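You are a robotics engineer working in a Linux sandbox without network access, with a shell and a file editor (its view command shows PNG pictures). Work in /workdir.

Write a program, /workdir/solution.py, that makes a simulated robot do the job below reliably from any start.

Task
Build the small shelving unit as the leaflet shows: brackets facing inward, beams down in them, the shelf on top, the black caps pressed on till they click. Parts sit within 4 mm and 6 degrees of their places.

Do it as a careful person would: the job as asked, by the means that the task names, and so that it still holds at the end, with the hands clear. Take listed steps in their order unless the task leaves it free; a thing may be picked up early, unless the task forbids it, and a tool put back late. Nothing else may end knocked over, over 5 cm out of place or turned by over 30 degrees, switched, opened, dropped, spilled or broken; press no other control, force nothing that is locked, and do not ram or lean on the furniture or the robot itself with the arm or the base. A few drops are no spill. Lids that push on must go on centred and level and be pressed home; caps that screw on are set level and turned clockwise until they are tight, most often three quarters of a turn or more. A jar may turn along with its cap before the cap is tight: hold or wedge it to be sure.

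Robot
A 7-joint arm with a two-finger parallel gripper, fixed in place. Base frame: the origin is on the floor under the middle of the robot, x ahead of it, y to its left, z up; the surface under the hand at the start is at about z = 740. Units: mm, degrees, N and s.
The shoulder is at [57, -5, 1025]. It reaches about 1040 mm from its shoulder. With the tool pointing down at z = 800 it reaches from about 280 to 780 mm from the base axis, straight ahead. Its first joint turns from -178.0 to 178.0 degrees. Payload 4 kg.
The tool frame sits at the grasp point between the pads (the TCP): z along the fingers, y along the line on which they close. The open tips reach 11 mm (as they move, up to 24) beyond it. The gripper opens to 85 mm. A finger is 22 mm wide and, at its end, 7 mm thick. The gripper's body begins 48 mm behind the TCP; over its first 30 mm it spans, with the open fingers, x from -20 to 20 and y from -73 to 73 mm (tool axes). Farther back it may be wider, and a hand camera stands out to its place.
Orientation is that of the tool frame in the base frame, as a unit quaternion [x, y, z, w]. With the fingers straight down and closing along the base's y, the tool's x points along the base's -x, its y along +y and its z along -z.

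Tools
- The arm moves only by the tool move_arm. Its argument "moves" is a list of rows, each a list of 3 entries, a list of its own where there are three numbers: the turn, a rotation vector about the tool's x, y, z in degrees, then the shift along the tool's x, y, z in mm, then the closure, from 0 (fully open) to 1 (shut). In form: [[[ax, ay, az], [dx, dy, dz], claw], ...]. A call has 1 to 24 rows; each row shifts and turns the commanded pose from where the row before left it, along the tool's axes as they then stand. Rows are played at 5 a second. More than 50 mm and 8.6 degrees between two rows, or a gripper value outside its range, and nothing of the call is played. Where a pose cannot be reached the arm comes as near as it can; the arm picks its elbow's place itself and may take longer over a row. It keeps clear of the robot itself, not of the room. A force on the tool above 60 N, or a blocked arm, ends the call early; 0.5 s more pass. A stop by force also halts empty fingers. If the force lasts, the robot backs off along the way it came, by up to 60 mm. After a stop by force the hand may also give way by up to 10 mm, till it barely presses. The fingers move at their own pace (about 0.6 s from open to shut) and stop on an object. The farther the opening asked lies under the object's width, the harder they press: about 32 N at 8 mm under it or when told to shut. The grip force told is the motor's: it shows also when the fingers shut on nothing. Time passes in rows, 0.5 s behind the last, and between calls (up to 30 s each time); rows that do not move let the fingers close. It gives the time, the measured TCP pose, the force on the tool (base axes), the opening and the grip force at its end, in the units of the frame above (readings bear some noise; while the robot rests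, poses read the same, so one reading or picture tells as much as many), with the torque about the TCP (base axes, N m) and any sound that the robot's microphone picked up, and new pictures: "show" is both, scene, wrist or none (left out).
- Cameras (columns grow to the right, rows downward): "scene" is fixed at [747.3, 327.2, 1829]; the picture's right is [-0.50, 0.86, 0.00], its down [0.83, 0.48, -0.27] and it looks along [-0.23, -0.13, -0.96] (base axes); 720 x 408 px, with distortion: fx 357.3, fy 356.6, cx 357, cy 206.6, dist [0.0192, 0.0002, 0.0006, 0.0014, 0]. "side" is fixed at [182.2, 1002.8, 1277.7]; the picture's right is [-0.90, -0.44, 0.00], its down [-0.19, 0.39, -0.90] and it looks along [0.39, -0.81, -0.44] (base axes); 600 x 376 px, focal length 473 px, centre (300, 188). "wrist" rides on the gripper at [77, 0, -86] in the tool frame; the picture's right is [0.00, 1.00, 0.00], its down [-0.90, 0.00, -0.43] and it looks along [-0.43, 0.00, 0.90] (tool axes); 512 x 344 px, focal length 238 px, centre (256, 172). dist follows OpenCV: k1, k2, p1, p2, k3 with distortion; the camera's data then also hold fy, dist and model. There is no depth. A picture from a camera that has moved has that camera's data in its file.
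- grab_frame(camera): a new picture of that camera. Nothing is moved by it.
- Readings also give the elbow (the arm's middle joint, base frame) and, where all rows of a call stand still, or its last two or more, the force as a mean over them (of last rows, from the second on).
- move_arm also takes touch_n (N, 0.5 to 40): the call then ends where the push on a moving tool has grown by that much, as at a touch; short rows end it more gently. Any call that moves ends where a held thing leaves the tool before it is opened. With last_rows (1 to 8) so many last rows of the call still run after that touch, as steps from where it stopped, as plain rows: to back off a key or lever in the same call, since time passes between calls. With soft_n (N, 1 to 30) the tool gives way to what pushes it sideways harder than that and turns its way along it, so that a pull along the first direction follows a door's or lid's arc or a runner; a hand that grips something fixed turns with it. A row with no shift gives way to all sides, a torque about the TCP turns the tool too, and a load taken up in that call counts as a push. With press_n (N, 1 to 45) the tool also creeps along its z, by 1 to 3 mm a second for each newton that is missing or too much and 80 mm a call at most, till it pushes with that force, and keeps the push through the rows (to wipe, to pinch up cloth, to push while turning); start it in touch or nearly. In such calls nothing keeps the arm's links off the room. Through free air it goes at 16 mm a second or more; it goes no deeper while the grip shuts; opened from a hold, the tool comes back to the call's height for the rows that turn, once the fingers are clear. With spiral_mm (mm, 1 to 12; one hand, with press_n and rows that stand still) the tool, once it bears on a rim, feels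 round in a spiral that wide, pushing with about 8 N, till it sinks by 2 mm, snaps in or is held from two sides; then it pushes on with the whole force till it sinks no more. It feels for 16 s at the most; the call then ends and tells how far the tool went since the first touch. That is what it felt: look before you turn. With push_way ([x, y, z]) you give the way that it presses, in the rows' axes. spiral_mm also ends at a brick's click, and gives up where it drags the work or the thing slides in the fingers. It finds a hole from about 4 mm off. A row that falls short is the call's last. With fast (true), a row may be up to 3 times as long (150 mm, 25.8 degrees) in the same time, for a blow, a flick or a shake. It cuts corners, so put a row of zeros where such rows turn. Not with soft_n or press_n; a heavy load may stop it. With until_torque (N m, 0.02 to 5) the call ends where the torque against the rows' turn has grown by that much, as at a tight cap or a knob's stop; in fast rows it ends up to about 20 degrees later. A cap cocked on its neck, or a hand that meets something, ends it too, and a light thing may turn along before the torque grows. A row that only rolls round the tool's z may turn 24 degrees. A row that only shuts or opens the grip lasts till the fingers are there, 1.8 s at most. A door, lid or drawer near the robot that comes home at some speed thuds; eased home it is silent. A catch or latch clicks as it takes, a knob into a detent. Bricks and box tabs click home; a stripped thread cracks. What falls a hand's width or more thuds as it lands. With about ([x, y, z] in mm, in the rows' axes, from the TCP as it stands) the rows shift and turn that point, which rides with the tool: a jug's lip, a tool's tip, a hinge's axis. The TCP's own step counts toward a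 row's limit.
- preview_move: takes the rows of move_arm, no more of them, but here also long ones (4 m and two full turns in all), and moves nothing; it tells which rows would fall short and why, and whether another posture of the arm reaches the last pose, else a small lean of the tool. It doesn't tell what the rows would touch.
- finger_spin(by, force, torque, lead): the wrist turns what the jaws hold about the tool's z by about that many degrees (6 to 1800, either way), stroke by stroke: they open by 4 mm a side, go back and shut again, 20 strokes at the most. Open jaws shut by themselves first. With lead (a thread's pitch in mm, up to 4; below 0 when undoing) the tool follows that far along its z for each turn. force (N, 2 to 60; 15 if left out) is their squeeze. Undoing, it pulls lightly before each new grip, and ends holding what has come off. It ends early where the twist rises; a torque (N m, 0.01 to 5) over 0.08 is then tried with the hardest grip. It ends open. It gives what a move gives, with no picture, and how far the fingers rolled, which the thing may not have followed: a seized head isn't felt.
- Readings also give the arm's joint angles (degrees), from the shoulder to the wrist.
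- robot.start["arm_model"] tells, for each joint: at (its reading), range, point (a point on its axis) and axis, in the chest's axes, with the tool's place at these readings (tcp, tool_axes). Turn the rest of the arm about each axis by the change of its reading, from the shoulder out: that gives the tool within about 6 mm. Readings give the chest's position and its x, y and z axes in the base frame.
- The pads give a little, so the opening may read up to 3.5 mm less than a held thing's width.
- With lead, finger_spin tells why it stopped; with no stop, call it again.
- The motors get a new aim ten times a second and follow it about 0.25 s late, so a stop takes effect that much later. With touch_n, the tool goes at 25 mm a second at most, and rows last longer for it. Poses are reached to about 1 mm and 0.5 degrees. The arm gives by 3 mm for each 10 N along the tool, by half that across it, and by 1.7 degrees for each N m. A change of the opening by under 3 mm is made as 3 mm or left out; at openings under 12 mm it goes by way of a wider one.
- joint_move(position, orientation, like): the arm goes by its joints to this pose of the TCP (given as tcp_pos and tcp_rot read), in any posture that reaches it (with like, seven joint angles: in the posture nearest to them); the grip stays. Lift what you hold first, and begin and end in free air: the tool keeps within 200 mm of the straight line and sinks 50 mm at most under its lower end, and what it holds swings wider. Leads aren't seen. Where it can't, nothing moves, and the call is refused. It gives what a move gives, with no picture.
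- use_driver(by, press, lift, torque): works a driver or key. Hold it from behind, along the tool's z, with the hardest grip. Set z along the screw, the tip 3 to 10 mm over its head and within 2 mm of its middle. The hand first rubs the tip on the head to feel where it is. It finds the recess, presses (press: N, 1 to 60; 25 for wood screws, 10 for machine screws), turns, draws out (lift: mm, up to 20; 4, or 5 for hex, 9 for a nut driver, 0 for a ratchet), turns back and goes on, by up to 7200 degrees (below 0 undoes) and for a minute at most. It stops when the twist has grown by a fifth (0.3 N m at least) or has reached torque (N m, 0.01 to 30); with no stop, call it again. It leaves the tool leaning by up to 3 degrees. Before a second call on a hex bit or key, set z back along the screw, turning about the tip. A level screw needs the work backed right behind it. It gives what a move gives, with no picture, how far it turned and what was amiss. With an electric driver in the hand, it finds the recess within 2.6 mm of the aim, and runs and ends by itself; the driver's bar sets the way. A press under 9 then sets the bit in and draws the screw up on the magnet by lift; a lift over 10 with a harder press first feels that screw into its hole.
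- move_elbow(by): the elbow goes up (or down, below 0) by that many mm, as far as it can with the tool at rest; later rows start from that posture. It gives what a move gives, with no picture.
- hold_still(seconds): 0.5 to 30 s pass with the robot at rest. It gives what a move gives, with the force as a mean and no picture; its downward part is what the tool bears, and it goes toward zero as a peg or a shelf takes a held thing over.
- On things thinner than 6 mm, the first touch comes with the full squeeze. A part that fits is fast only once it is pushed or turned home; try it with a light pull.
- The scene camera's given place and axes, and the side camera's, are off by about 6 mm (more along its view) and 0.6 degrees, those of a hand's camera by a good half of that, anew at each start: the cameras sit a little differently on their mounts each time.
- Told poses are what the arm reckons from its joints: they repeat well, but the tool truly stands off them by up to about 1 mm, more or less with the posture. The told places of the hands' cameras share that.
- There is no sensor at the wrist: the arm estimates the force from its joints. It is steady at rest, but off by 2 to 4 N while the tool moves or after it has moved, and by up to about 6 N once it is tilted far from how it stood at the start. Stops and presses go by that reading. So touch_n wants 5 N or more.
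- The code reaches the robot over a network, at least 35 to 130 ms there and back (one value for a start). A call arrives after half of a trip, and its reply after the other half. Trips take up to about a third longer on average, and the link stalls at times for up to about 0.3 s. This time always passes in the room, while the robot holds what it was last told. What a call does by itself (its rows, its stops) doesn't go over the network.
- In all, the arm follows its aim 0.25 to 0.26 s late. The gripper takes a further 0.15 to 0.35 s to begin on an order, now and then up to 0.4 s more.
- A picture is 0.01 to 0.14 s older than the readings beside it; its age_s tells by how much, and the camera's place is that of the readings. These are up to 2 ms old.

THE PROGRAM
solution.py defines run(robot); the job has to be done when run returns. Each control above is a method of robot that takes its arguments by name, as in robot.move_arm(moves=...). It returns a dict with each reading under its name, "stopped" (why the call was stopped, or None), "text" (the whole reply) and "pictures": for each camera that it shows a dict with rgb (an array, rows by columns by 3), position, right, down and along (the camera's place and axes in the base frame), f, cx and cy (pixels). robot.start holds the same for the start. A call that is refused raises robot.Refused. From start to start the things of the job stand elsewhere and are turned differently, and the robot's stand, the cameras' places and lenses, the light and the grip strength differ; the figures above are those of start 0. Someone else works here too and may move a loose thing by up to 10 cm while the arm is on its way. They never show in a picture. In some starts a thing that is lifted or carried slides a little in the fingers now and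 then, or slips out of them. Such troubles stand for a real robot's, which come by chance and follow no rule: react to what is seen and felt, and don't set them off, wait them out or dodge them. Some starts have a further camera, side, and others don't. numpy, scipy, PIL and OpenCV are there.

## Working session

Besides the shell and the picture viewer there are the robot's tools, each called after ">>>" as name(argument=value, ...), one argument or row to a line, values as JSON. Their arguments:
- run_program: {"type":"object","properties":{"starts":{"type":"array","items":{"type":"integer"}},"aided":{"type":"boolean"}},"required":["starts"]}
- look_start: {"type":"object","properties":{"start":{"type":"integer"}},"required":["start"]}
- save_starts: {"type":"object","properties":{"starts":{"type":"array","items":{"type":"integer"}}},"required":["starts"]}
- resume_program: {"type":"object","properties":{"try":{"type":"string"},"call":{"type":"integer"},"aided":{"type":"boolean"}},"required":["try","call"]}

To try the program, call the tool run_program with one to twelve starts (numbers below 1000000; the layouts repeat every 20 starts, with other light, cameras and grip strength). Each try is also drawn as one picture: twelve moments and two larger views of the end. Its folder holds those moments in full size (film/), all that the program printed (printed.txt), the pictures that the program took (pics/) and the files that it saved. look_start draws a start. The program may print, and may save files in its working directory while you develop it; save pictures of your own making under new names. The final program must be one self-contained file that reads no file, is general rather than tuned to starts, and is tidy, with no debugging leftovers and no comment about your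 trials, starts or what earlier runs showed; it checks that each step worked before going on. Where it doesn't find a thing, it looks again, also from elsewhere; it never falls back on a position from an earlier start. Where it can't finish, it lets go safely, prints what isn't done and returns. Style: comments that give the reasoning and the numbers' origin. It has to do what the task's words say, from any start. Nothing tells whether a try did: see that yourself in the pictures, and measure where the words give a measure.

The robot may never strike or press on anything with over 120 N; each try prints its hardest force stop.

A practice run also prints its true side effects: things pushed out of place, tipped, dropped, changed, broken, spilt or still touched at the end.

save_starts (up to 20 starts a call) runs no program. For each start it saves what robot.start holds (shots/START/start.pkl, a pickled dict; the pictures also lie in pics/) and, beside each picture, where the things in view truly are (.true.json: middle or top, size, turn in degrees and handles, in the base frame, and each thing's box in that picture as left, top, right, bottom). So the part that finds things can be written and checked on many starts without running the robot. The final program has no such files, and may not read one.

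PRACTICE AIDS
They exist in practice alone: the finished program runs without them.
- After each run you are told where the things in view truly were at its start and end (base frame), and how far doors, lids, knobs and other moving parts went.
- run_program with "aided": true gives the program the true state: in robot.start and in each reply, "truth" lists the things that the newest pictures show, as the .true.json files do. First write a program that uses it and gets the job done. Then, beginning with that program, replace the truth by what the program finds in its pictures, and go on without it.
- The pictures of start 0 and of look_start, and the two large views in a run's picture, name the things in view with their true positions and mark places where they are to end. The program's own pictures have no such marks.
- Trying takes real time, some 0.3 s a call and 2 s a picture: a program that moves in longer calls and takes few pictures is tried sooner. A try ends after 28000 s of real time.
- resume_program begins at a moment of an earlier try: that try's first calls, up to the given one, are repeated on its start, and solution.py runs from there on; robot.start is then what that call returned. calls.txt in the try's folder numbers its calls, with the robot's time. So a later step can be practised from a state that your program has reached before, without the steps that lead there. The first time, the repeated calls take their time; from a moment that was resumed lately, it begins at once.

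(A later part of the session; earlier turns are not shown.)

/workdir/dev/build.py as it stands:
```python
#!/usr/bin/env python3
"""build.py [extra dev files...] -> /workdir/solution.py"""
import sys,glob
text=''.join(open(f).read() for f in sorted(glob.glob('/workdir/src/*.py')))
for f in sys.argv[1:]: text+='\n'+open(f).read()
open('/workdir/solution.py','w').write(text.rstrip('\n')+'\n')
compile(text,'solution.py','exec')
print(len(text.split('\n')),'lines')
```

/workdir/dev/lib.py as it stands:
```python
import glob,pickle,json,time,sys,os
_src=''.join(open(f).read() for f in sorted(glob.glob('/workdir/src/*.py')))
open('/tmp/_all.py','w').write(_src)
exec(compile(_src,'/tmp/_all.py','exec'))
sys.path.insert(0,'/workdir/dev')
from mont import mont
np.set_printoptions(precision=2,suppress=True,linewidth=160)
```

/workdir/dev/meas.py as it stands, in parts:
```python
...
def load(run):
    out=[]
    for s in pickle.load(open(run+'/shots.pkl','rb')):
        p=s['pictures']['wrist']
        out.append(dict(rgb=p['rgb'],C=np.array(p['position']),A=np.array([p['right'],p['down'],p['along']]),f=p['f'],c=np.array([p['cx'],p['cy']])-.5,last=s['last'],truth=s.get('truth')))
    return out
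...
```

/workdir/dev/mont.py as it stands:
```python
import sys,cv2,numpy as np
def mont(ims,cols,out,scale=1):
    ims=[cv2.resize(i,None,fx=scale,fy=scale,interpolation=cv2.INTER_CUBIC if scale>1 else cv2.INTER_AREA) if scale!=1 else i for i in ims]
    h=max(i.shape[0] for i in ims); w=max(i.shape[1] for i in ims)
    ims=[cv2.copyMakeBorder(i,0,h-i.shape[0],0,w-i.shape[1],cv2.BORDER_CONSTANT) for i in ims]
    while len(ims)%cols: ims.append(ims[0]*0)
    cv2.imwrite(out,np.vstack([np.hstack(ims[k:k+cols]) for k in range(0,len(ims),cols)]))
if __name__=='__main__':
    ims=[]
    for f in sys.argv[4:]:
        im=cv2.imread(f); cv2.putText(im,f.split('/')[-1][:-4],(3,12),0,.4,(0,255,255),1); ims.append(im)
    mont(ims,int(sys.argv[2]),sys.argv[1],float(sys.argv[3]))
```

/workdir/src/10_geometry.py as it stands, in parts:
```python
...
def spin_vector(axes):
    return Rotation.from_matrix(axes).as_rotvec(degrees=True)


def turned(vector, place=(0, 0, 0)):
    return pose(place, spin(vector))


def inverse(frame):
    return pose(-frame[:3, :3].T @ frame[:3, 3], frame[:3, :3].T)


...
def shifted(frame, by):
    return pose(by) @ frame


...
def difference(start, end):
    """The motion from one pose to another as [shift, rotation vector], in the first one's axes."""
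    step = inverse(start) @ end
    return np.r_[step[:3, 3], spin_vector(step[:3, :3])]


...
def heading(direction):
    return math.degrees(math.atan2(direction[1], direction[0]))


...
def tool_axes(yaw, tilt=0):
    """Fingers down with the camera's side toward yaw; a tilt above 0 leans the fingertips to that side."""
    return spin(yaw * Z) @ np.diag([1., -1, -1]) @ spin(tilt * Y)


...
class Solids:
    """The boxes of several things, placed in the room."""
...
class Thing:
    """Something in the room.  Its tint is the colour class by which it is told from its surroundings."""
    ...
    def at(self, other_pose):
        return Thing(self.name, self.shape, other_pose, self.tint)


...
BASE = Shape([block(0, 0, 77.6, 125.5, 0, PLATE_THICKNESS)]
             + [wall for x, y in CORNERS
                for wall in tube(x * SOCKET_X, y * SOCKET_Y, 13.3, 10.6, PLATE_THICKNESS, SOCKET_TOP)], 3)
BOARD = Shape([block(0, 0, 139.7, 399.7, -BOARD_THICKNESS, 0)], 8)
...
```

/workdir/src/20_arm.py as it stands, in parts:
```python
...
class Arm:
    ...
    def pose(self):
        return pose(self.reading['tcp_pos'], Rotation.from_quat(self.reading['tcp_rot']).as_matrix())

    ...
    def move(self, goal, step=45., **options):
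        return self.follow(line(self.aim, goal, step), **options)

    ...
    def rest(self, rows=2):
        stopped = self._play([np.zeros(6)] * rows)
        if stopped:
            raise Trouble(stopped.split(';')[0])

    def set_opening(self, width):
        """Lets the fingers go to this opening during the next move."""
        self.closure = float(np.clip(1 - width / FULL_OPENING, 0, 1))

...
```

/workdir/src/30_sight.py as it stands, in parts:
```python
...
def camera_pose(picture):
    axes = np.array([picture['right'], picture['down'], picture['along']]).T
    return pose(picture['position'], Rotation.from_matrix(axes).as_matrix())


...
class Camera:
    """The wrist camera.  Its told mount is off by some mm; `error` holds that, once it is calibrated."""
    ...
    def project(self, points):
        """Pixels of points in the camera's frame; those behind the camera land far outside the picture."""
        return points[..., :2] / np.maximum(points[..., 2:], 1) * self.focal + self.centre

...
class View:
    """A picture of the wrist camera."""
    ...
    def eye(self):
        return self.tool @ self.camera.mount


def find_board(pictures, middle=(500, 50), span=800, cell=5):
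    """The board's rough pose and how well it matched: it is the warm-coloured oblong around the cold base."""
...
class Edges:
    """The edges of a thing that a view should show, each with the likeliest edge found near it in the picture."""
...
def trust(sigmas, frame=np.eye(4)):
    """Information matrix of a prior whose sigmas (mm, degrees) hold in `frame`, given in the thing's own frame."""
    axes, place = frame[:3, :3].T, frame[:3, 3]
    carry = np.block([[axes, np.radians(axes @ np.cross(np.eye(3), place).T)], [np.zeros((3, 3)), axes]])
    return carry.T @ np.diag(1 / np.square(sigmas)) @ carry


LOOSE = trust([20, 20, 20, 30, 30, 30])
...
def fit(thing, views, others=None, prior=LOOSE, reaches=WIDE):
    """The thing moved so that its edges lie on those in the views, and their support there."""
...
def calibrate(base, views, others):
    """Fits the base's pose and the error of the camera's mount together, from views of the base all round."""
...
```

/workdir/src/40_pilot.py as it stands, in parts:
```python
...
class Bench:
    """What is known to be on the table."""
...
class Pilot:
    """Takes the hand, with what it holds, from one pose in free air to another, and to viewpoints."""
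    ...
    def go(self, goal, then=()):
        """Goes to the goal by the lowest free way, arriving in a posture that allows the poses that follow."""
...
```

>>> run_program(
  starts=[20,41,63,86,110,131,152,174,196,218],
  aided=true,
)

```text
start 20: the program ran to its end; ended at 179 s after 109 calls; force stops 0; side effects: none; picture: runs/009_start20/film.png
truly, at the start (base frame, mm): shelving post middle [614.0, -85.0, 829.0], turned -90.0 degrees; shelving post middle [614.0, -141.0, 829.0], turned -90.0 degrees; shelving post middle [614.0, -197.0, 829.0], turned -90.0 degrees; shelving post middle [614.0, -253.0, 829.0], turned -90.0 degrees; long beam middle [676.0, 18.0, 746.0], turned -91.0 degrees; long beam middle [491.0, -165.0, 760.0], turned -90.0 degrees; short beam middle [445.0, -165.0, 760.0], turned -90.0 degrees; short beam middle [399.0, -165.0, 760.0], turned -90.0 degrees; steel shelf middle [563.0, 380.0, 776.0], turned -90.0 degrees; post cap middle [548.0, 544.0, 748.0], turned -152.0 degrees; post cap middle [449.0, 397.0, 757.0], turned 165.0 degrees; post cap middle [363.0, 93.0, 753.0], turned -97.0 degrees; post cap middle [391.0, 363.0, 757.0], turned 32.0 degrees; shelving base middle [513.0, 110.0, 766.0], turned -90.0 degrees; shelving kit board middle [513.0, 110.0, 751.0], turned -90.0 degrees
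truly, at the end (base frame, mm): shelving post middle [614.0, -85.0, 829.0], turned -90.0 degrees; shelving post middle [614.0, -141.0, 829.0], turned -90.0 degrees; shelving post middle [614.0, -197.0, 829.0], turned -90.0 degrees; shelving post middle [614.0, -253.0, 829.0], turned -90.0 degrees; long beam middle [676.0, 18.0, 746.0], turned -91.0 degrees; long beam middle [491.0, -165.0, 760.0], turned -90.0 degrees; short beam middle [445.0, -165.0, 760.0], turned -90.0 degrees; short beam middle [399.0, -165.0, 760.0], turned -90.0 degrees; steel shelf middle [563.0, 380.0, 776.0], turned -90.0 degrees; post cap middle [548.0, 544.0, 748.0], turned -152.0 degrees; post cap middle [449.0, 397.0, 757.0], turned 165.0 degrees; post cap middle [363.0, 93.0, 753.0], turned -97.0 degrees; post cap middle [391.0, 363.0, 757.0], turned 32.0 degrees; shelving leaflet middle [818.0, 402.0, 873.0], turned -102.0 degrees; shelving base middle [513.0, 110.0, 766.0], turned -90.0 degrees; shelving kit board middle [513.0, 110.0, 751.0], turned -90.0 degrees

start 41: the program ran to its end; ended at 164 s after 109 calls; force stops 0; side effects: none; picture: runs/009_start41/film.png
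truly, at the start (base frame, mm): shelving post middle [514.0, -186.0, 829.0], turned -90.0 degrees; shelving post middle [514.0, -242.0, 829.0], turned -90.0 degrees; shelving post middle [514.0, -298.0, 829.0], turned -90.0 degrees; shelving post middle [514.0, -354.0, 829.0], turned -90.0 degrees; long beam middle [438.0, -265.0, 760.0], turned -90.0 degrees; long beam middle [391.0, -265.0, 760.0], turned -90.0 degrees; short beam middle [304.0, -191.0, 760.0], turned -133.0 degrees; short beam middle [472.0, -317.0, 760.0], turned 92.0 degrees; steel shelf middle [463.0, 280.0, 776.0], turned -90.0 degrees; post cap middle [323.0, 379.0, 757.0], turned 61.0 degrees; post cap middle [339.0, 322.0, 757.0], turned -131.0 degrees; post cap middle [286.0, 210.0, 757.0], turned -8.0 degrees; post cap middle [285.0, 53.0, 757.0], turned -158.0 degrees; shelving base middle [413.0, 10.0, 766.0], turned -90.0 degrees; shelving kit board middle [413.0, 10.0, 751.0], turned -90.0 degrees
truly, at the end (base frame, mm): shelving post middle [514.0, -186.0, 829.0], turned -90.0 degrees; shelving post middle [514.0, -242.0, 829.0], turned -90.0 degrees; shelving post middle [514.0, -298.0, 829.0], turned -90.0 degrees; shelving post middle [514.0, -354.0, 829.0], turned -90.0 degrees; long beam middle [438.0, -265.0, 760.0], turned -90.0 degrees; long beam middle [391.0, -265.0, 760.0], turned -90.0 degrees; short beam middle [304.0, -191.0, 760.0], turned -133.0 degrees; short beam middle [472.0, -317.0, 760.0], turned 92.0 degrees; steel shelf middle [463.0, 280.0, 776.0], turned -90.0 degrees; post cap middle [353.0, 374.0, 757.0], turned 60.0 degrees; post cap middle [339.0, 322.0, 757.0], turned -131.0 degrees; post cap middle [286.0, 210.0, 757.0], turned -8.0 degrees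; post cap middle [285.0, 53.0, 757.0], turned -159.0 degrees; shelving base middle [413.0, 10.0, 766.0], turned -90.0 degrees; shelving kit board middle [413.0, 10.0, 751.0], turned -90.0 degrees

start 63: the program ran to its end; ended at 186 s after 109 calls; force stops 0; side effects: none; picture: runs/009_start63/film.png
truly, at the start (base frame, mm): shelving post middle [614.0, -135.0, 829.0], turned -90.0 degrees; shelving post middle [614.0, -191.0, 829.0], turned -90.0 degrees; shelving post middle [614.0, -247.0, 829.0], turned -90.0 degrees; shelving post middle [614.0, -303.0, 829.0], turned -90.0 degrees; long beam middle [538.0, -215.0, 760.0], turned -90.0 degrees; long beam middle [491.0, -215.0, 760.0], turned -90.0 degrees; short beam middle [406.0, -228.0, 760.0], turned -169.0 degrees; short beam middle [358.0, -9.0, 746.0], turned 91.0 degrees; steel shelf middle [563.0, 330.0, 776.0], turned -90.0 degrees; post cap middle [574.0, 489.0, 748.0], turned -51.0 degrees; post cap middle [460.0, 412.0, 757.0], turned 71.0 degrees; post cap middle [404.0, 223.0, 757.0], turned 95.0 degrees; post cap middle [641.0, 169.0, 757.0], turned 70.0 degrees; shelving base middle [513.0, 60.0, 766.0], turned -90.0 degrees; shelving kit board middle [513.0, 60.0, 751.0], turned -90.0 degrees
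truly, at the end (base frame, mm): shelving post middle [614.0, -135.0, 829.0], turned -90.0 degrees; shelving post middle [614.0, -191.0, 829.0], turned -90.0 degrees; shelving post middle [614.0, -247.0, 829.0], turned -90.0 degrees; shelving post middle [614.0, -303.0, 829.0], turned -90.0 degrees; long beam middle [538.0, -215.0, 760.0], turned -90.0 degrees; long beam middle [491.0, -215.0, 760.0], turned -90.0 degrees; short beam middle [406.0, -228.0, 760.0], turned -169.0 degrees; short beam middle [358.0, -9.0, 746.0], turned 91.0 degrees; steel shelf middle [563.0, 330.0, 776.0], turned -90.0 degrees; post cap middle [574.0, 489.0, 748.0], turned -51.0 degrees; post cap middle [460.0, 412.0, 757.0], turned 71.0 degrees; post cap middle [404.0, 223.0, 757.0], turned 95.0 degrees; post cap middle [641.0, 169.0, 757.0], turned 70.0 degrees; shelving leaflet middle [828.0, 274.0, 873.0], turned -73.0 degrees; shelving base middle [513.0, 60.0, 766.0], turned -90.0 degrees; shelving kit board middle [513.0, 60.0, 751.0], turned -90.0 degrees

start 86: the program ran to its end; ended at 142 s after 103 calls; force stops 0; side effects: none; picture: runs/009_start86/film.png
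truly, at the start (base frame, mm): shelving post middle [514.0, -235.0, 829.0], turned -90.0 degrees; shelving post middle [514.0, -291.0, 829.0], turned -90.0 degrees; shelving post middle [514.0, -347.0, 829.0], turned -90.0 degrees; shelving post middle [514.0, -403.0, 829.0], turned -90.0 degrees; long beam middle [438.0, -315.0, 760.0], turned -90.0 degrees; long beam middle [391.0, -315.0, 760.0], turned -90.0 degrees; short beam middle [345.0, -315.0, 760.0], turned -90.0 degrees; short beam middle [264.0, -185.0, 758.0], turned -54.0 degrees; steel shelf middle [463.0, 230.0, 776.0], turned -90.0 degrees; post cap middle [395.0, 393.0, 748.0], turned -21.0 degrees; post cap middle [343.0, 359.0, 757.0], turned -81.0 degrees; post cap middle [268.0, 83.0, 756.0], turned 52.0 degrees; post cap middle [282.0, -97.0, 757.0], turned -4.0 degrees; shelving base middle [413.0, -40.0, 766.0], turned -90.0 degrees; shelving kit board middle [413.0, -40.0, 751.0], turned -90.0 degrees
truly, at the end (base frame, mm): shelving post middle [514.0, -235.0, 829.0], turned -90.0 degrees; shelving post middle [514.0, -291.0, 829.0], turned -90.0 degrees; shelving post middle [514.0, -347.0, 829.0], turned -90.0 degrees; shelving post middle [514.0, -403.0, 829.0], turned -90.0 degrees; long beam middle [438.0, -315.0, 760.0], turned -90.0 degrees; long beam middle [391.0, -315.0, 760.0], turned -90.0 degrees; short beam middle [345.0, -315.0, 760.0], turned -90.0 degrees; short beam middle [264.0, -185.0, 758.0], turned -54.0 degrees; steel shelf middle [463.0, 230.0, 776.0], turned -90.0 degrees; post cap middle [395.0, 393.0, 748.0], turned -21.0 degrees; post cap middle [343.0, 359.0, 757.0], turned -81.0 degrees; post cap middle [268.0, 83.0, 756.0], turned 52.0 degrees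; post cap middle [282.0, -97.0, 757.0], turned -4.0 degrees; shelving leaflet middle [750.0, 286.0, 873.0], turned -76.0 degrees; shelving base middle [413.0, -40.0, 766.0], turned -90.0 degrees; shelving kit board middle [413.0, -40.0, 751.0], turned -90.0 degrees

start 110: the program ran to its end; ended at 184 s after 113 calls; force stops 0; side effects: none; picture: runs/009_start110/film.png
truly, at the start (base frame, mm): shelving post middle [664.0, -135.0, 829.0], turned -90.0 degrees; shelving post middle [664.0, -191.0, 829.0], turned -90.0 degrees; shelving post middle [664.0, -247.0, 829.0], turned -90.0 degrees; shelving post middle [664.0, -303.0, 829.0], turned -90.0 degrees; long beam middle [627.0, -269.0, 760.0], turned -91.0 degrees; long beam middle [714.0, -328.0, 746.0], turned -90.0 degrees; short beam middle [428.0, -129.0, 760.0], turned -170.0 degrees; short beam middle [417.0, -77.0, 759.0], turned 178.0 degrees; steel shelf middle [613.0, 330.0, 776.0], turned -90.0 degrees; post cap middle [571.0, 472.0, 753.0], turned -162.0 degrees; post cap middle [452.0, 397.0, 757.0], turned -72.0 degrees; post cap middle [387.0, 160.0, 748.0], turned 97.0 degrees; post cap middle [495.0, 255.0, 757.0], turned -43.0 degrees; shelving base middle [563.0, 60.0, 766.0], turned -90.0 degrees; shelving kit board middle [563.0, 60.0, 751.0], turned -90.0 degrees
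truly, at the end (base frame, mm): shelving post middle [664.0, -135.0, 829.0], turned -90.0 degrees; shelving post middle [664.0, -191.0, 829.0], turned -90.0 degrees; shelving post middle [664.0, -247.0, 829.0], turned -90.0 degrees; shelving post middle [664.0, -303.0, 829.0], turned -90.0 degrees; long beam middle [627.0, -269.0, 760.0], turned -91.0 degrees; long beam middle [714.0, -328.0, 746.0], turned -90.0 degrees; short beam middle [428.0, -129.0, 760.0], turned -170.0 degrees; short beam middle [417.0, -77.0, 759.0], turned 178.0 degrees; steel shelf middle [613.0, 330.0, 776.0], turned -90.0 degrees; post cap middle [571.0, 472.0, 753.0], turned -162.0 degrees; post cap middle [452.0, 397.0, 757.0], turned -72.0 degrees; post cap middle [387.0, 160.0, 748.0], turned 97.0 degrees; post cap middle [495.0, 255.0, 757.0], turned -43.0 degrees; shelving leaflet middle [865.0, 321.0, 873.0], turned -100.0 degrees; shelving base middle [563.0, 60.0, 766.0], turned -90.0 degrees; shelving kit board middle [563.0, 60.0, 751.0], turned -90.0 degrees

start 131: the program ran to its end; ended at 212 s after 116 calls; force stops 0; side effects: none; picture: runs/009_start131/film.png
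truly, at the start (base frame, mm): shelving post middle [714.0, -36.0, 829.0], turned -90.0 degrees; shelving post middle [714.0, -92.0, 829.0], turned -90.0 degrees; shelving post middle [714.0, -148.0, 829.0], turned -90.0 degrees; shelving post middle [714.0, -204.0, 829.0], turned -90.0 degrees; long beam middle [638.0, -115.0, 760.0], turned -90.0 degrees; long beam middle [665.0, -131.0, 760.0], turned -91.0 degrees; short beam middle [568.0, -41.0, 760.0], turned -150.0 degrees; short beam middle [509.0, -209.0, 760.0], turned -17.0 degrees; steel shelf middle [663.0, 430.0, 776.0], turned -90.0 degrees; post cap middle [510.0, 596.0, 748.0], turned 91.0 degrees; post cap middle [528.0, 506.0, 757.0], turned 126.0 degrees; post cap middle [476.0, 237.0, 757.0], turned -84.0 degrees; post cap middle [440.0, 187.0, 748.0], turned 164.0 degrees; shelving base middle [613.0, 160.0, 766.0], turned -90.0 degrees; shelving kit board middle [613.0, 160.0, 751.0], turned -90.0 degrees
truly, at the end (base frame, mm): shelving post middle [714.0, -36.0, 829.0], turned -90.0 degrees; shelving post middle [714.0, -92.0, 829.0], turned -90.0 degrees; shelving post middle [714.0, -148.0, 829.0], turned -90.0 degrees; shelving post middle [714.0, -204.0, 829.0], turned -90.0 degrees; long beam middle [638.0, -115.0, 760.0], turned -90.0 degrees; long beam middle [665.0, -131.0, 760.0], turned -91.0 degrees; short beam middle [568.0, -41.0, 760.0], turned -150.0 degrees; short beam middle [509.0, -209.0, 760.0], turned -17.0 degrees; steel shelf middle [663.0, 430.0, 776.0], turned -90.0 degrees; post cap middle [510.0, 596.0, 748.0], turned 91.0 degrees; post cap middle [528.0, 506.0, 757.0], turned 126.0 degrees; post cap middle [476.0, 237.0, 757.0], turned -84.0 degrees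; post cap middle [440.0, 187.0, 748.0], turned 164.0 degrees; balm middle [728.0, 559.0, 511.0], turned -80.0 degrees; goods tray middle [728.0, 520.0, 504.0], turned -90.0 degrees; floss middle [806.0, 559.0, 510.0], turned -95.0 degrees

start 152: the program ran to its end; ended at 191 s after 114 calls; force stops 0; side effects: none; picture: runs/009_start152/film.png
truly, at the start (base frame, mm): shelving post middle [714.0, -135.0, 829.0], turned -90.0 degrees; shelving post middle [714.0, -191.0, 829.0], turned -90.0 degrees; shelving post middle [714.0, -247.0, 829.0], turned -90.0 degrees; shelving post middle [714.0, -303.0, 829.0], turned -90.0 degrees; long beam middle [638.0, -215.0, 760.0], turned -90.0 degrees; long beam middle [591.0, -215.0, 760.0], turned -90.0 degrees; short beam middle [545.0, -215.0, 760.0], turned -90.0 degrees; short beam middle [461.0, -240.0, 758.0], turned -122.0 degrees; steel shelf middle [591.0, 314.0, 773.0], turned 0.0 degrees; post cap middle [606.0, 475.0, 753.0], turned 64.0 degrees; post cap middle [508.0, 419.0, 757.0], turned -49.0 degrees; post cap middle [491.0, 43.0, 757.0], turned -113.0 degrees; post cap middle [500.0, 159.0, 757.0], turned 124.0 degrees; shelving base middle [613.0, 60.0, 766.0], turned -90.0 degrees; shelving kit board middle [613.0, 60.0, 751.0], turned -90.0 degrees
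truly, at the end (base frame, mm): shelving post middle [714.0, -135.0, 829.0], turned -90.0 degrees; shelving post middle [714.0, -191.0, 829.0], turned -90.0 degrees; shelving post middle [714.0, -247.0, 829.0], turned -90.0 degrees; shelving post middle [714.0, -303.0, 829.0], turned -90.0 degrees; long beam middle [638.0, -215.0, 760.0], turned -90.0 degrees; long beam middle [591.0, -215.0, 760.0], turned -90.0 degrees; short beam middle [545.0, -215.0, 760.0], turned -90.0 degrees; short beam middle [461.0, -240.0, 758.0], turned -122.0 degrees; steel shelf middle [591.0, 314.0, 773.0], turned 0.0 degrees; post cap middle [606.0, 475.0, 753.0], turned 64.0 degrees; post cap middle [508.0, 419.0, 757.0], turned -49.0 degrees; post cap middle [491.0, 43.0, 757.0], turned -113.0 degrees; post cap middle [500.0, 159.0, 757.0], turned 124.0 degrees; shelving leaflet middle [950.0, 328.0, 873.0], turned -97.0 degrees; shelving base middle [613.0, 60.0, 766.0], turned -90.0 degrees; shelving kit board middle [613.0, 60.0, 751.0], turned -90.0 degrees

start 174: the program crashed; ended at 35 s after 15 calls; force stops 0; side effects: none; picture: runs/009_start174/film.png
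truly, at the start (base frame, mm): shelving post middle [714.0, -35.0, 829.0], turned -90.0 degrees; shelving post middle [714.0, -91.0, 829.0], turned -90.0 degrees; shelving post middle [714.0, -147.0, 829.0], turned -90.0 degrees; shelving post middle [714.0, -203.0, 829.0], turned -90.0 degrees; long beam middle [661.0, -147.0, 760.0], turned -87.0 degrees; long beam middle [591.0, -115.0, 760.0], turned -90.0 degrees; short beam middle [526.0, -31.0, 760.0], turned 90.0 degrees; short beam middle [502.0, -206.0, 760.0], turned 73.0 degrees; steel shelf middle [663.0, 430.0, 776.0], turned -90.0 degrees; post cap middle [549.0, 494.0, 757.0], turned 88.0 degrees; post cap middle [659.0, 595.0, 748.0], turned -20.0 degrees; post cap middle [517.0, 374.0, 757.0], turned 21.0 degrees; post cap middle [464.0, 364.0, 754.0], turned -39.0 degrees
truly, at the end (base frame, mm): shelving post middle [714.0, -35.0, 829.0], turned -90.0 degrees; shelving post middle [714.0, -91.0, 829.0], turned -90.0 degrees; shelving post middle [714.0, -147.0, 829.0], turned -90.0 degrees; shelving post middle [714.0, -203.0, 829.0], turned -90.0 degrees; long beam middle [661.0, -147.0, 760.0], turned -87.0 degrees; long beam middle [591.0, -115.0, 760.0], turned -90.0 degrees; short beam middle [526.0, -31.0, 760.0], turned 90.0 degrees; short beam middle [502.0, -206.0, 760.0], turned 73.0 degrees; steel shelf middle [663.0, 430.0, 776.0], turned -90.0 degrees; post cap middle [549.0, 494.0, 757.0], turned 88.0 degrees; post cap middle [659.0, 595.0, 748.0], turned -20.0 degrees; post cap middle [517.0, 374.0, 757.0], turned 21.0 degrees; post cap middle [464.0, 364.0, 754.0], turned -39.0 degrees; shelving base middle [613.0, 160.0, 766.0], turned -90.0 degrees; shelving kit board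 middle [613.0, 160.0, 751.0], turned -90.0 degrees
Traceback (most recent call last):
  File "solution.py", line 819, in run
    T=[t for t in robot.start['truth'] if t['name']=='shelving base'][0]
      ~~~~~~~~~~~~~~~~~~~~~~~~~~~~~~~~~~~~~~~~~~~~~~~~~~~~~~~~~~~~~~~^^^
IndexError: list index out of range

start 196: the program ran to its end; ended at 165 s after 108 calls; force stops 0; side effects: none; picture: runs/009_start196/film.png
truly, at the start (base frame, mm): shelving post middle [664.0, -185.0, 829.0], turned -90.0 degrees; shelving post middle [664.0, -241.0, 829.0], turned -90.0 degrees; shelving post middle [664.0, -297.0, 829.0], turned -90.0 degrees; shelving post middle [664.0, -353.0, 829.0], turned -90.0 degrees; long beam middle [588.0, -265.0, 760.0], turned -90.0 degrees; long beam middle [541.0, -265.0, 760.0], turned -90.0 degrees; short beam middle [711.0, -101.0, 759.0], turned -133.0 degrees; short beam middle [437.0, -215.0, 760.0], turned -162.0 degrees; steel shelf middle [613.0, 280.0, 776.0], turned -90.0 degrees; post cap middle [574.0, 416.0, 755.0], turned 33.0 degrees; post cap middle [469.0, 296.0, 757.0], turned 91.0 degrees; post cap middle [417.0, 66.0, 755.0], turned -38.0 degrees; post cap middle [675.0, 126.0, 757.0], turned -116.0 degrees; shelving base middle [563.0, 10.0, 766.0], turned -90.0 degrees; shelving kit board middle [563.0, 10.0, 751.0], turned -90.0 degrees
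truly, at the end (base frame, mm): shelving post middle [664.0, -185.0, 829.0], turned -90.0 degrees; shelving post middle [664.0, -241.0, 829.0], turned -90.0 degrees; shelving post middle [664.0, -297.0, 829.0], turned -90.0 degrees; shelving post middle [664.0, -353.0, 829.0], turned -90.0 degrees; long beam middle [588.0, -265.0, 760.0], turned -90.0 degrees; long beam middle [541.0, -265.0, 760.0], turned -90.0 degrees; short beam middle [711.0, -101.0, 759.0], turned -133.0 degrees; short beam middle [437.0, -215.0, 760.0], turned -162.0 degrees; steel shelf middle [613.0, 280.0, 776.0], turned -90.0 degrees; post cap middle [503.0, 465.0, 748.0], turned 60.0 degrees; post cap middle [469.0, 296.0, 757.0], turned 91.0 degrees; post cap middle [417.0, 66.0, 755.0], turned -38.0 degrees; post cap middle [675.0, 126.0, 757.0], turned -116.0 degrees; goods tray middle [678.0, 370.0, 504.0], turned -90.0 degrees; floss middle [756.0, 409.0, 510.0], turned -95.0 degrees; shelving leaflet middle [887.0, 330.0, 873.0], turned -74.0 degrees

start 218: the program ran to its end; ended at 146 s after 106 calls; force stops 0; side effects: none; picture: runs/009_start218/film.png
truly, at the start (base frame, mm): shelving post middle [714.0, -85.0, 829.0], turned -90.0 degrees; shelving post middle [714.0, -141.0, 829.0], turned -90.0 degrees; shelving post middle [714.0, -197.0, 829.0], turned -90.0 degrees; shelving post middle [714.0, -253.0, 829.0], turned -90.0 degrees; long beam middle [638.0, -165.0, 760.0], turned -90.0 degrees; long beam middle [591.0, -165.0, 760.0], turned -90.0 degrees; short beam middle [512.0, -260.0, 760.0], turned 141.0 degrees; short beam middle [464.0, 45.0, 759.0], turned 28.0 degrees; steel shelf middle [663.0, 380.0, 776.0], turned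 -90.0 degrees; post cap middle [588.0, 545.0, 748.0], turned -114.0 degrees; post cap middle [508.0, 538.0, 748.0], turned -10.0 degrees; post cap middle [545.0, 348.0, 757.0], turned 92.0 degrees; post cap middle [462.0, 361.0, 753.0], turned -88.0 degrees; shelving base middle [613.0, 110.0, 766.0], turned -90.0 degrees; shelving kit board middle [613.0, 110.0, 751.0], turned -90.0 degrees
truly, at the end (base frame, mm): shelving post middle [714.0, -85.0, 829.0], turned -90.0 degrees; shelving post middle [714.0, -141.0, 829.0], turned -90.0 degrees; shelving post middle [714.0, -197.0, 829.0], turned -90.0 degrees; shelving post middle [714.0, -253.0, 829.0], turned -90.0 degrees; long beam middle [638.0, -165.0, 760.0], turned -90.0 degrees; long beam middle [591.0, -165.0, 760.0], turned -90.0 degrees; short beam middle [512.0, -260.0, 760.0], turned 141.0 degrees; short beam middle [464.0, 45.0, 759.0], turned 28.0 degrees; steel shelf middle [663.0, 380.0, 776.0], turned -90.0 degrees; post cap middle [588.0, 545.0, 748.0], turned -114.0 degrees; post cap middle [508.0, 538.0, 748.0], turned -10.0 degrees; post cap middle [545.0, 348.0, 757.0], turned 92.0 degrees; post cap middle [462.0, 361.0, 753.0], turned -88.0 degrees; liners middle [650.0, 509.0, 515.0], turned 0.0 degrees; shelving leaflet middle [909.0, 437.0, 873.0], turned -95.0 degrees; balm middle [728.0, 509.0, 511.0], turned -80.0 degrees
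```

```bash
cd /workdir; ls runs; cut -c1-110 runs/*_start20/log.txt | head -20
```

```text
002_start12
003_start0
004_start1
005_start17
006_start17
008_start7
009_start110
009_start131
009_start152
009_start174
009_start196
009_start20
009_start218
009_start41
009_start63
009_start86
calib t 6.4 lag [1.06 0.2 ] aim [0.86 0.12] [ 470.   97. 1062.] yaw 12 lean 15 [-17.   8. -35.  99.   6.  60. 
calib t 10.5 lag [0.85 0.08] aim [0.96 0.08] [ 535.  -11. 1041.] yaw -78 lean 15 [-20.  28. -16.  74.  -7.  84
calib t 20.5 lag [0.31 0.1 ] aim [0.64 0.3 ] [ 430.  194. 1041.] yaw 131 lean 15 [38. 14. -1. 93. 16. 72. 88.]
calib t 26.7 lag [1.23 0.18] aim [1.29 0.16] [ 589.   16. 1041.] yaw -48 lean 15 [ 10.  42.  35.  52. -31. 104
calib t 32.2 lag [0.87 0.13] aim [0.99 0.3 ] [ 546.  219. 1041.] yaw 71 lean 15 [ 30.  41.  -1.  49.  10. 101.
survey t 35.3 lag [0.76 0.13] aim [1.09 0.25] [ 548.  -94. 1040.] yaw 70 lean 15 [-1. 29.  2. 70. 13. 85. 71.]
survey t 39.6 lag [0.94 0.15] aim [0.88 0.23] [ 473. -295. 1035.] yaw 70 lean 30 [-52.  38.  -2.  62. -24.  95
survey t 43.3 lag [0.5  0.09] aim [0.63 0.25] [ 447. -112. 1040.] yaw 129 lean 15 [-22.   6. -15. 103.  14.  6
survey t 47.2 lag [0.64 0.1 ] aim [0.84 0.32] [448. 248. 998.] yaw 69 lean 45 [-20.  15. -33. 121. -59.  34. 1
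survey t 60.0 lag [0.96 0.19] aim [0.78 0.31] [351. 474. 997.] yaw -21 lean 45 [  81.   40.    1.   74.   44. 
survey t 63.9 lag [1.12 0.14] aim [0.97 0.26] [ 537.  430. 1057.] yaw 39 lean 0 [ 39.  56. -24.  15.  21. 109.
3 shelving post t 70.6 lag [0.61 0.1 ] aim [0.96 0.22] [ 571. -275.  926.] yaw 38 lean 15 [-52.  43. -30.  74.
3 shelving post t 75.6 lag [0.81 0.18] aim [1.34 0.24] [ 609. -255.  937.] yaw -82 lean 15 [-31.  54.   0.  43
5 long beam t 78.8 lag [1.17 0.1 ] aim [1.41 0.12] [ 477. -149.  865.] yaw -49 lean 0 [-23.  31.  -5. 102.   3
5 long beam t 82.2 lag [1.05 0.15] aim [0.91 0.3 ] [473. -78. 820.] yaw -79 lean 45 [  55.   54.   52.  118.  
6 short beam t 84.8 lag [0.96 0.09] aim [0.92 0.45] [ 437. -118.  827.] yaw -81 lean 15 [ 13.  30.  26. 121.  
6 short beam t 87.5 lag [0.94 0.08] aim [1.47 0.34] [ 443. -157.  842.] yaw -80 lean 15 [-28.  35.   5. 101. -
7 short beam t 89.7 lag [0.89 0.08] aim [1.36 0.31] [ 397. -156.  841.] yaw -82 lean 15 [-31.  32.   5. 109. -
7 short beam t 98.3 lag [0.68 0.13] aim [1.   0.17] [ 390. -102.  812.] yaw -83 lean 30 [  14.   32.    6.  13
0 shelving post t 101.3 lag [1.03 0.18] aim [1.36 0.13] [590. -36. 926.] yaw -68 lean 15 [ -9.  35. -22.  86. 
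```

```bash
cd /workdir/dev; cat > t2.py <<'E'
from lib import *
for st in (20,41):
    D=pickle.load(open(f'../runs/009_start{st}/data.pkl','rb')); s=D['start']
    P=lambda r: pose(r['tcp_pos'],Rotation.from_quat(r['tcp_rot']).as_matrix())
    m0=inverse(P(s))@camera_pose(s['pictures']['wrist']); print(m0[:3,3],spin_vector(m0[:3,:3]))
    for e in D['log'][:9]:
        m=inverse(P(e['last']))@camera_pose(e['picture']); print('  ',m[:3,3],spin_vector(m[:3,:3]),e['picture'].get('age_s'))
print(D['log'][0]['picture'].keys(), D['log'][0]['last'].keys())
E
python3 t2.py
```

```text
[ 77.3  -0.1 -86.2] [-20.05 -19.94  88.37]
   [ 76.2    0.05 -86.52] [-19.86 -20.05  88.33] 0.025
   [ 76.6    0.36 -86.18] [-20.03 -20.03  88.35] 0.042
   [ 77.26  -0.59 -86.3 ] [-20.09 -19.84  88.35] 0.018
   [ 76.12   0.36 -86.52] [-19.91 -20.08  88.36] 0.028
   [ 76.79  -0.49 -85.88] [-19.95 -20.03  88.41] 0.038
   [ 76.49  -0.29 -86.28] [-19.91 -19.93  88.42] 0.045
   [ 76.53  -0.57 -86.29] [-19.89 -19.96  88.4 ] 0.038
   [ 77.09  -0.28 -86.73] [-19.99 -19.89  88.43] 0.02
   [ 76.8   -0.48 -86.26] [-19.94 -19.95  88.37] 0.035
[ 77.   -0.9 -86.4] [-19.94 -20.07  88.38]
   [ 76.58   0.34 -86.54] [-20.16 -19.82  88.32] 0.045
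   [ 77.79   0.13 -86.46] [-19.9  -20.    88.32] 0.02
   [ 76.46  -0.42 -86.2 ] [-20.02 -20.25  88.4 ] 0.013
   [ 77.3    0.55 -86.22] [-20.03 -19.88  88.42] 0.02
   [ 75.94   0.33 -86.12] [-20.07 -19.97  88.47] 0.039
   [ 75.97   0.17 -86.36] [-20.05 -20.08  88.41] 0.025
   [ 77.01   0.51 -86.75] [-20.18 -19.9   88.33] 0.021
   [ 77.36   0.62 -86.7 ] [-19.98 -19.86  88.41] 0.016
   [ 77.01   0.95 -86.32] [-19.89 -19.91  88.3 ] 0.023
dict_keys(['position', 'right', 'down', 'along', 'f', 'cx', 'cy', 'age_s', 'rgb']) dict_keys(['stopped', 'text', 't', 'tcp_pos', 'tcp_rot', 'wrist_force', 'mean force', 'moment', 'gripper_width', 'grip_force', 'joint angles', 'elbow', "joints allow a turn about the tool's z of", 'chest position', 'chest axes'])
```

```bash
cd /workdir; cat > dev/exp1.py <<'E'
import pickle
def run(robot):
    board,match=find_board([robot.start['pictures']['scene']])
    bench=Bench(board); p=Pilot(robot,bench); log=[]
    p.arm.set_opening(85)
    p.go(pose([500,110,860],tool_axes(0,10)))
    for n in range(16):
        p.arm.move(shifted(p.arm.aim,[.5,.3,0] if n<10 else [-20,12,5]))
        if n%2: p.arm.rest()
        r=robot.grab_frame(camera='wrist'); log.append(dict(picture=r['pictures']['wrist'],aim=p.arm.aim,last={k:v for k,v in p.arm.reading.items() if k not in('pictures','truth')}))
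    pickle.dump(dict(start=robot.start,log=log),open('data.pkl','wb'))
E
python3 dev/build.py dev/exp1.py
```

```text
811 lines
```

>>> run_program(
  starts=[20],
  aided=true,
)

```text
start 20: the program ran to its end; ended at 31 s after 41 calls; force stops 0; side effects: none; picture: runs/010_start20/film.png
truly, at the start (base frame, mm): shelving post middle [614.0, -85.0, 829.0], turned -90.0 degrees; shelving post middle [614.0, -141.0, 829.0], turned -90.0 degrees; shelving post middle [614.0, -197.0, 829.0], turned -90.0 degrees; shelving post middle [614.0, -253.0, 829.0], turned -90.0 degrees; long beam middle [676.0, 18.0, 746.0], turned -91.0 degrees; long beam middle [491.0, -165.0, 760.0], turned -90.0 degrees; short beam middle [445.0, -165.0, 760.0], turned -90.0 degrees; short beam middle [399.0, -165.0, 760.0], turned -90.0 degrees; steel shelf middle [563.0, 380.0, 776.0], turned -90.0 degrees; post cap middle [548.0, 544.0, 748.0], turned -152.0 degrees; post cap middle [449.0, 397.0, 757.0], turned 165.0 degrees; post cap middle [363.0, 93.0, 753.0], turned -97.0 degrees; post cap middle [391.0, 363.0, 757.0], turned 32.0 degrees; shelving base middle [513.0, 110.0, 766.0], turned -90.0 degrees; shelving kit board middle [513.0, 110.0, 751.0], turned -90.0 degrees
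truly, at the end (base frame, mm): shelving post middle [614.0, -85.0, 829.0], turned -90.0 degrees; shelving post middle [614.0, -141.0, 829.0], turned -90.0 degrees; shelving post middle [614.0, -197.0, 829.0], turned -90.0 degrees; shelving post middle [614.0, -253.0, 829.0], turned -90.0 degrees; long beam middle [676.0, 18.0, 746.0], turned -91.0 degrees; long beam middle [491.0, -165.0, 760.0], turned -90.0 degrees; short beam middle [445.0, -165.0, 760.0], turned -90.0 degrees; short beam middle [399.0, -165.0, 760.0], turned -90.0 degrees; steel shelf middle [563.0, 380.0, 776.0], turned -90.0 degrees; post cap middle [548.0, 544.0, 748.0], turned -152.0 degrees; post cap middle [449.0, 397.0, 757.0], turned 165.0 degrees; post cap middle [363.0, 93.0, 753.0], turned -97.0 degrees; post cap middle [391.0, 363.0, 757.0], turned 32.0 degrees; shelving base middle [513.0, 110.0, 766.0], turned -90.0 degrees; shelving kit board middle [513.0, 110.0, 751.0], turned -90.0 degrees
```

```bash
cd /workdir/dev; cat > t3.py <<'E'
from lib import *
D=pickle.load(open(sorted(glob.glob('../runs/*_start20/data.pkl'))[-1],'rb')); s=D['start']
P=lambda r: pose(r['tcp_pos'],Rotation.from_quat(r['tcp_rot']).as_matrix())
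cam=Camera(s['pictures']['wrist'],P(s)); cam.told_mount=turned([-19.98,-19.98,88.37],[76.8,0,-86.35])
b=Thing('base',BASE,pose([513,110,749]))
for e in D['log']:
    v=View(cam,e['picture'],85); b,_=fit(b,[v]); b,sc=fit(b,[v],None,LOOSE,(2,2,2))
    true_tool=pose([513,110,749])@inverse(b.pose)@v.tool
    print('tcp-aim',P(e['last'])[:3,3]-e['aim'][:3,3],'cam-aim',v.tool[:3,3]-e['aim'][:3,3],spin_vector(v.tool[:3,:3]@e['aim'][:3,:3].T),'seen-aim',true_tool[:3,3]-e['aim'][:3,3],spin_vector(true_tool[:3,:3]@e['aim'][:3,:3].T))
E
python3 t3.py
```

```text
tcp-aim [ 0.2 -0.2  0.1] cam-aim [-0.29  0.15  0.04] [0.03 0.2  0.1 ] seen-aim [ 1.02 -0.99 -3.2 ] [-0.27  0.82  0.13]
tcp-aim [-0.4 -0.5 -0. ] cam-aim [-0.79 -0.25 -0.06] [0.03 0.2  0.1 ] seen-aim [ 0.44 -1.42 -3.24] [-0.24  0.81  0.13]
tcp-aim [ 0.4 -0.4  0.3] cam-aim [-0.31 -0.44  0.36] [0.04 0.22 0.1 ] seen-aim [ 1.05 -1.36 -3.16] [-0.25  0.85  0.12]
tcp-aim [ 0.1 -0.1  0.1] cam-aim [-0.61 -0.24  0.16] [0.04 0.22 0.1 ] seen-aim [ 0.68 -1.22 -3.4 ] [-0.21  0.77  0.11]
tcp-aim [0.4 0.  0.2] cam-aim [ 0.07 -0.12  0.17] [0.05 0.23 0.1 ] seen-aim [ 1.26 -1.07 -3.3 ] [-0.26  0.77  0.13]
tcp-aim [-0.2 -0.3  0.1] cam-aim [-0.53 -0.44  0.17] [0.04 0.23 0.1 ] seen-aim [ 0.65 -1.54 -3.42] [-0.22  0.76  0.13]
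tcp-aim [0.3 0.7 0.2] cam-aim [-0.15  0.52  0.28] [0.02 0.24 0.12] seen-aim [ 1.06 -0.59 -3.27] [-0.23  0.87  0.13]
tcp-aim [-0.3  0.4  0.2] cam-aim [-0.74  0.13  0.27] [0.03 0.23 0.11] seen-aim [ 0.45 -0.92 -3.3 ] [-0.21  0.84  0.13]
tcp-aim [0.2 0.  0.1] cam-aim [-0.44  0.34 -0.03] [0.03 0.23 0.11] seen-aim [ 0.93 -0.91 -3.3 ] [-0.23  0.84  0.12]
tcp-aim [-0.3 -0.3  0.1] cam-aim [-0.93  0.04 -0.03] [0.03 0.23 0.11] seen-aim [ 0.44 -1.2  -3.25] [-0.24  0.84  0.11]
tcp-aim [-0.  -0.7  0.3] cam-aim [-0.44 -0.3   0.25] [0.02 0.11 0.13] seen-aim [ 0.55 -1.4  -3.19] [-0.24  0.62  0.16]
tcp-aim [ 0.7 -0.2 -0. ] cam-aim [ 0.03 -0.26 -0.11] [0.02 0.25 0.09] seen-aim [ 1.14 -1.36 -3.67] [-0.22  0.69  0.11]
tcp-aim [-0.  -0.5 -0. ] cam-aim [-0.27 -0.41 -0.29] [0.02 0.08 0.04] seen-aim [ 0.54 -1.36 -3.71] [-0.26  0.56  0.06]
tcp-aim [ 0.2 -0.4 -0.1] cam-aim [-0.3  -0.45 -0.27] [0.01 0.1  0.07] seen-aim [ 0.67 -1.53 -3.71] [-0.23  0.58  0.06]
tcp-aim [ 0.1 -0.4 -0.5] cam-aim [-0.28  0.03 -0.25] [0.01 0.03 0.08] seen-aim [ 0.24 -1.32 -3.7 ] [-0.2   0.35  0.07]
tcp-aim [ 0.4 -0.1 -0.1] cam-aim [ 0.08  0.06 -0.26] [0.02 0.1  0.07] seen-aim [ 0.68 -1.15 -3.89] [-0.25  0.48  0.08]
```

```bash
cd /workdir/dev; cat >> lib.py <<'E'
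P=lambda r: pose(r['tcp_pos'],Rotation.from_quat(r['tcp_rot']).as_matrix())
def load(f):
    D=pickle.load(open(f,'rb')); s=D['start']
    cam=Camera(s['pictures']['wrist'],P(s))
    V=[View(cam,e['picture'],e['last']['gripper_width']) for e in D['log']]
    for v,e in zip(V,D['log']): v.tag=e.get('tag'); v.truth=e.get('truth')
    st=int(f.split('start')[-1].split('/')[0])
    truth=json.load(open(f'/workdir/shots/{st%20}/pics/000_scene.true.json'))['things']
    c=[x for x in truth if x['name']=='shelving post'][0]['centre']
    B=np.array([413+50*round((c[0]-101-413)/50),10+50*round((c[1]+195-10)/50),749.])
    return st,s,cam,V,truth,B
def draw(v,things,others=None,scale=1,colour=(0,255,0),gain=1.0):
    im=np.clip(v.rgb[...,::-1]*gain,0,255).astype('u1'); im=cv2.resize(im,None,fx=scale,fy=scale,interpolation=cv2.INTER_CUBIC)
    for t in things:
        e=Edges(v,t,2,others); px=(v.camera.project(e.local)+.5)*scale-.5
        for p,st,o in zip(px,e.strength,e.offset):
            x,y=np.round(p).astype(int)
            if 0<=x<im.shape[1] and 0<=y<im.shape[0]: im[y,x]=colour if st>.3 and abs(o)<1.5 else (255,0,255)
    return im
DATA=sorted(glob.glob('/workdir/runs/009_*/data.pkl'))
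E
cat > t4.py <<'E'
from lib import *
for f in DATA:
    st,s,cam,V,truth,B=load(f)
    board,m=find_board([s['pictures']['scene']]); t=time.time()
    base=Thing('base',BASE,board)
    tries=[fit(base.at(shifted(board,[x,y,0])),V[:1],None,trust([20,20,3,.3,.3,5]),(9,6,4,3)) for x in (-30,-15,0,15,30) for y in (-30,-15,0,15,30)]
    b,sc=max(tries,key=lambda e:e[1]); t1=time.time()-t
    b2,sc2=calibrate(b,V[:5],None)
    bo,sc3=fit(Thing('board',BOARD,b2.pose),V[:11],Solids([b2]),trust([20,20,.3,.03,.03,3]))
    print(st,(board[:3,3]-B).round(),(b.pose[:3,3]-B).round(1),round(sc,2),np.sort([x[1] for x in tries])[::-3].round(2)[:4],'%.1fs'%t1,'cal',(b2.pose[:3,3]-B),round(heading(b2.pose[:3,0]),2),round(sc2,2),difference(np.eye(4),cam.error),'board',bo.pose[:3,3]-B,round(sc3,2))
E
python3 t4.py
```

```text
110 [-3.  0.  0.] [1.2 1.5 7.8] 0.86 [0.86 0.86 0.46 0.46] 0.4s cal [0.13 0.83 0.92] -0.04 0.8 [ 0.41 -1.15  6.64 -0.13  0.03 -0.11] board [0.05 1.07 0.35] 0.66
131 [-8.  5.  0.] [4.2 0.2 7.8] 0.87 [0.87 0.87 0.46 0.36] 0.4s cal [-0.23  1.15  0.64] 0.13 0.86 [-2.44  3.1   6.65 -0.21  0.08 -0.11] board [-0.29  1.04  0.58] 0.77
152 [-8.  5.  0.] [2.  4.1 6.3] 0.87 [0.87 0.87 0.46 0.45] 0.4s cal [0.07 0.78 0.45] 0.05 0.84 [ 1.13  2.3   5.83 -0.03  0.26 -0.02] board [-0.1   0.86 -0.13] 0.75
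174 [ 7. 10.  0.] [-0.5  5.4  7.2] 0.87 [0.87 0.87 0.48 0.47] 0.4s cal [-1.09  0.79  0.57] -0.22 0.83 [ 1.4   1.94  6.87 -0.03  0.4   0.05] board [-1.21  1.32  0.3 ] 0.74
196 [2. 0. 0.] [-3.3 -2.4  1. ] 0.87 [0.87 0.87 0.47 0.46] 0.4s cal [-2.03 -1.13  0.82] -0.42 0.8 [ 1.63 -0.91 -0.75  0.04 -0.46  0.08] board [-2.53 -0.66  0.31] 0.59
20 [-3. -5.  0.] [0.9 3.  3.8] 0.89 [0.89 0.89 0.48 0.36] 0.4s cal [-0.47  0.7   0.31] -0.05 0.81 [ 0.79 -1.57  2.67 -0.38  0.16  0.12] board [-0.49  1.28  0.04] 0.71
218 [  2. -10.   0.] [2.2 6.3 5.6] 0.8 [0.8  0.43 0.33 0.25] 0.4s cal [0.3  1.27 1.02] -0.11 0.76 [ 1.86  2.07  4.07 -0.08  0.35 -0.  ] board [0.57 1.39 0.76] 0.54
41 [-8. 15.  0.] [ 0.2 -1.9 -2.2] 0.83 [0.83 0.83 0.44 0.36] 0.4s cal [-0.02 -1.52  0.59] -0.22 0.8 [ 0.73  0.33 -2.81 -0.17 -0.19  0.  ] board [ 0.02 -1.48  0.32] 0.61
63 [ -3. -10.   0.] [-3.6  2.  -5. ] 0.86 [0.86 0.86 0.46 0.36] 0.4s cal [-0.91 -0.82  0.4 ] -0.02 0.83 [ 1.69 -3.71 -5.79 -0.11  0.18  0.03] board [-0.91 -0.15 -0.08] 0.72
86 [ 2. -5.  0.] [ 6.8 -2.   4.7] 0.75 [0.75 0.72 0.43 0.33] 0.4s cal [ 0.36 -1.35  0.59] 0.47 0.8 [ 0.6   0.81  7.95 -0.19 -0.02 -0.27] board [ 0.24 -1.56  0.28] 0.62
```

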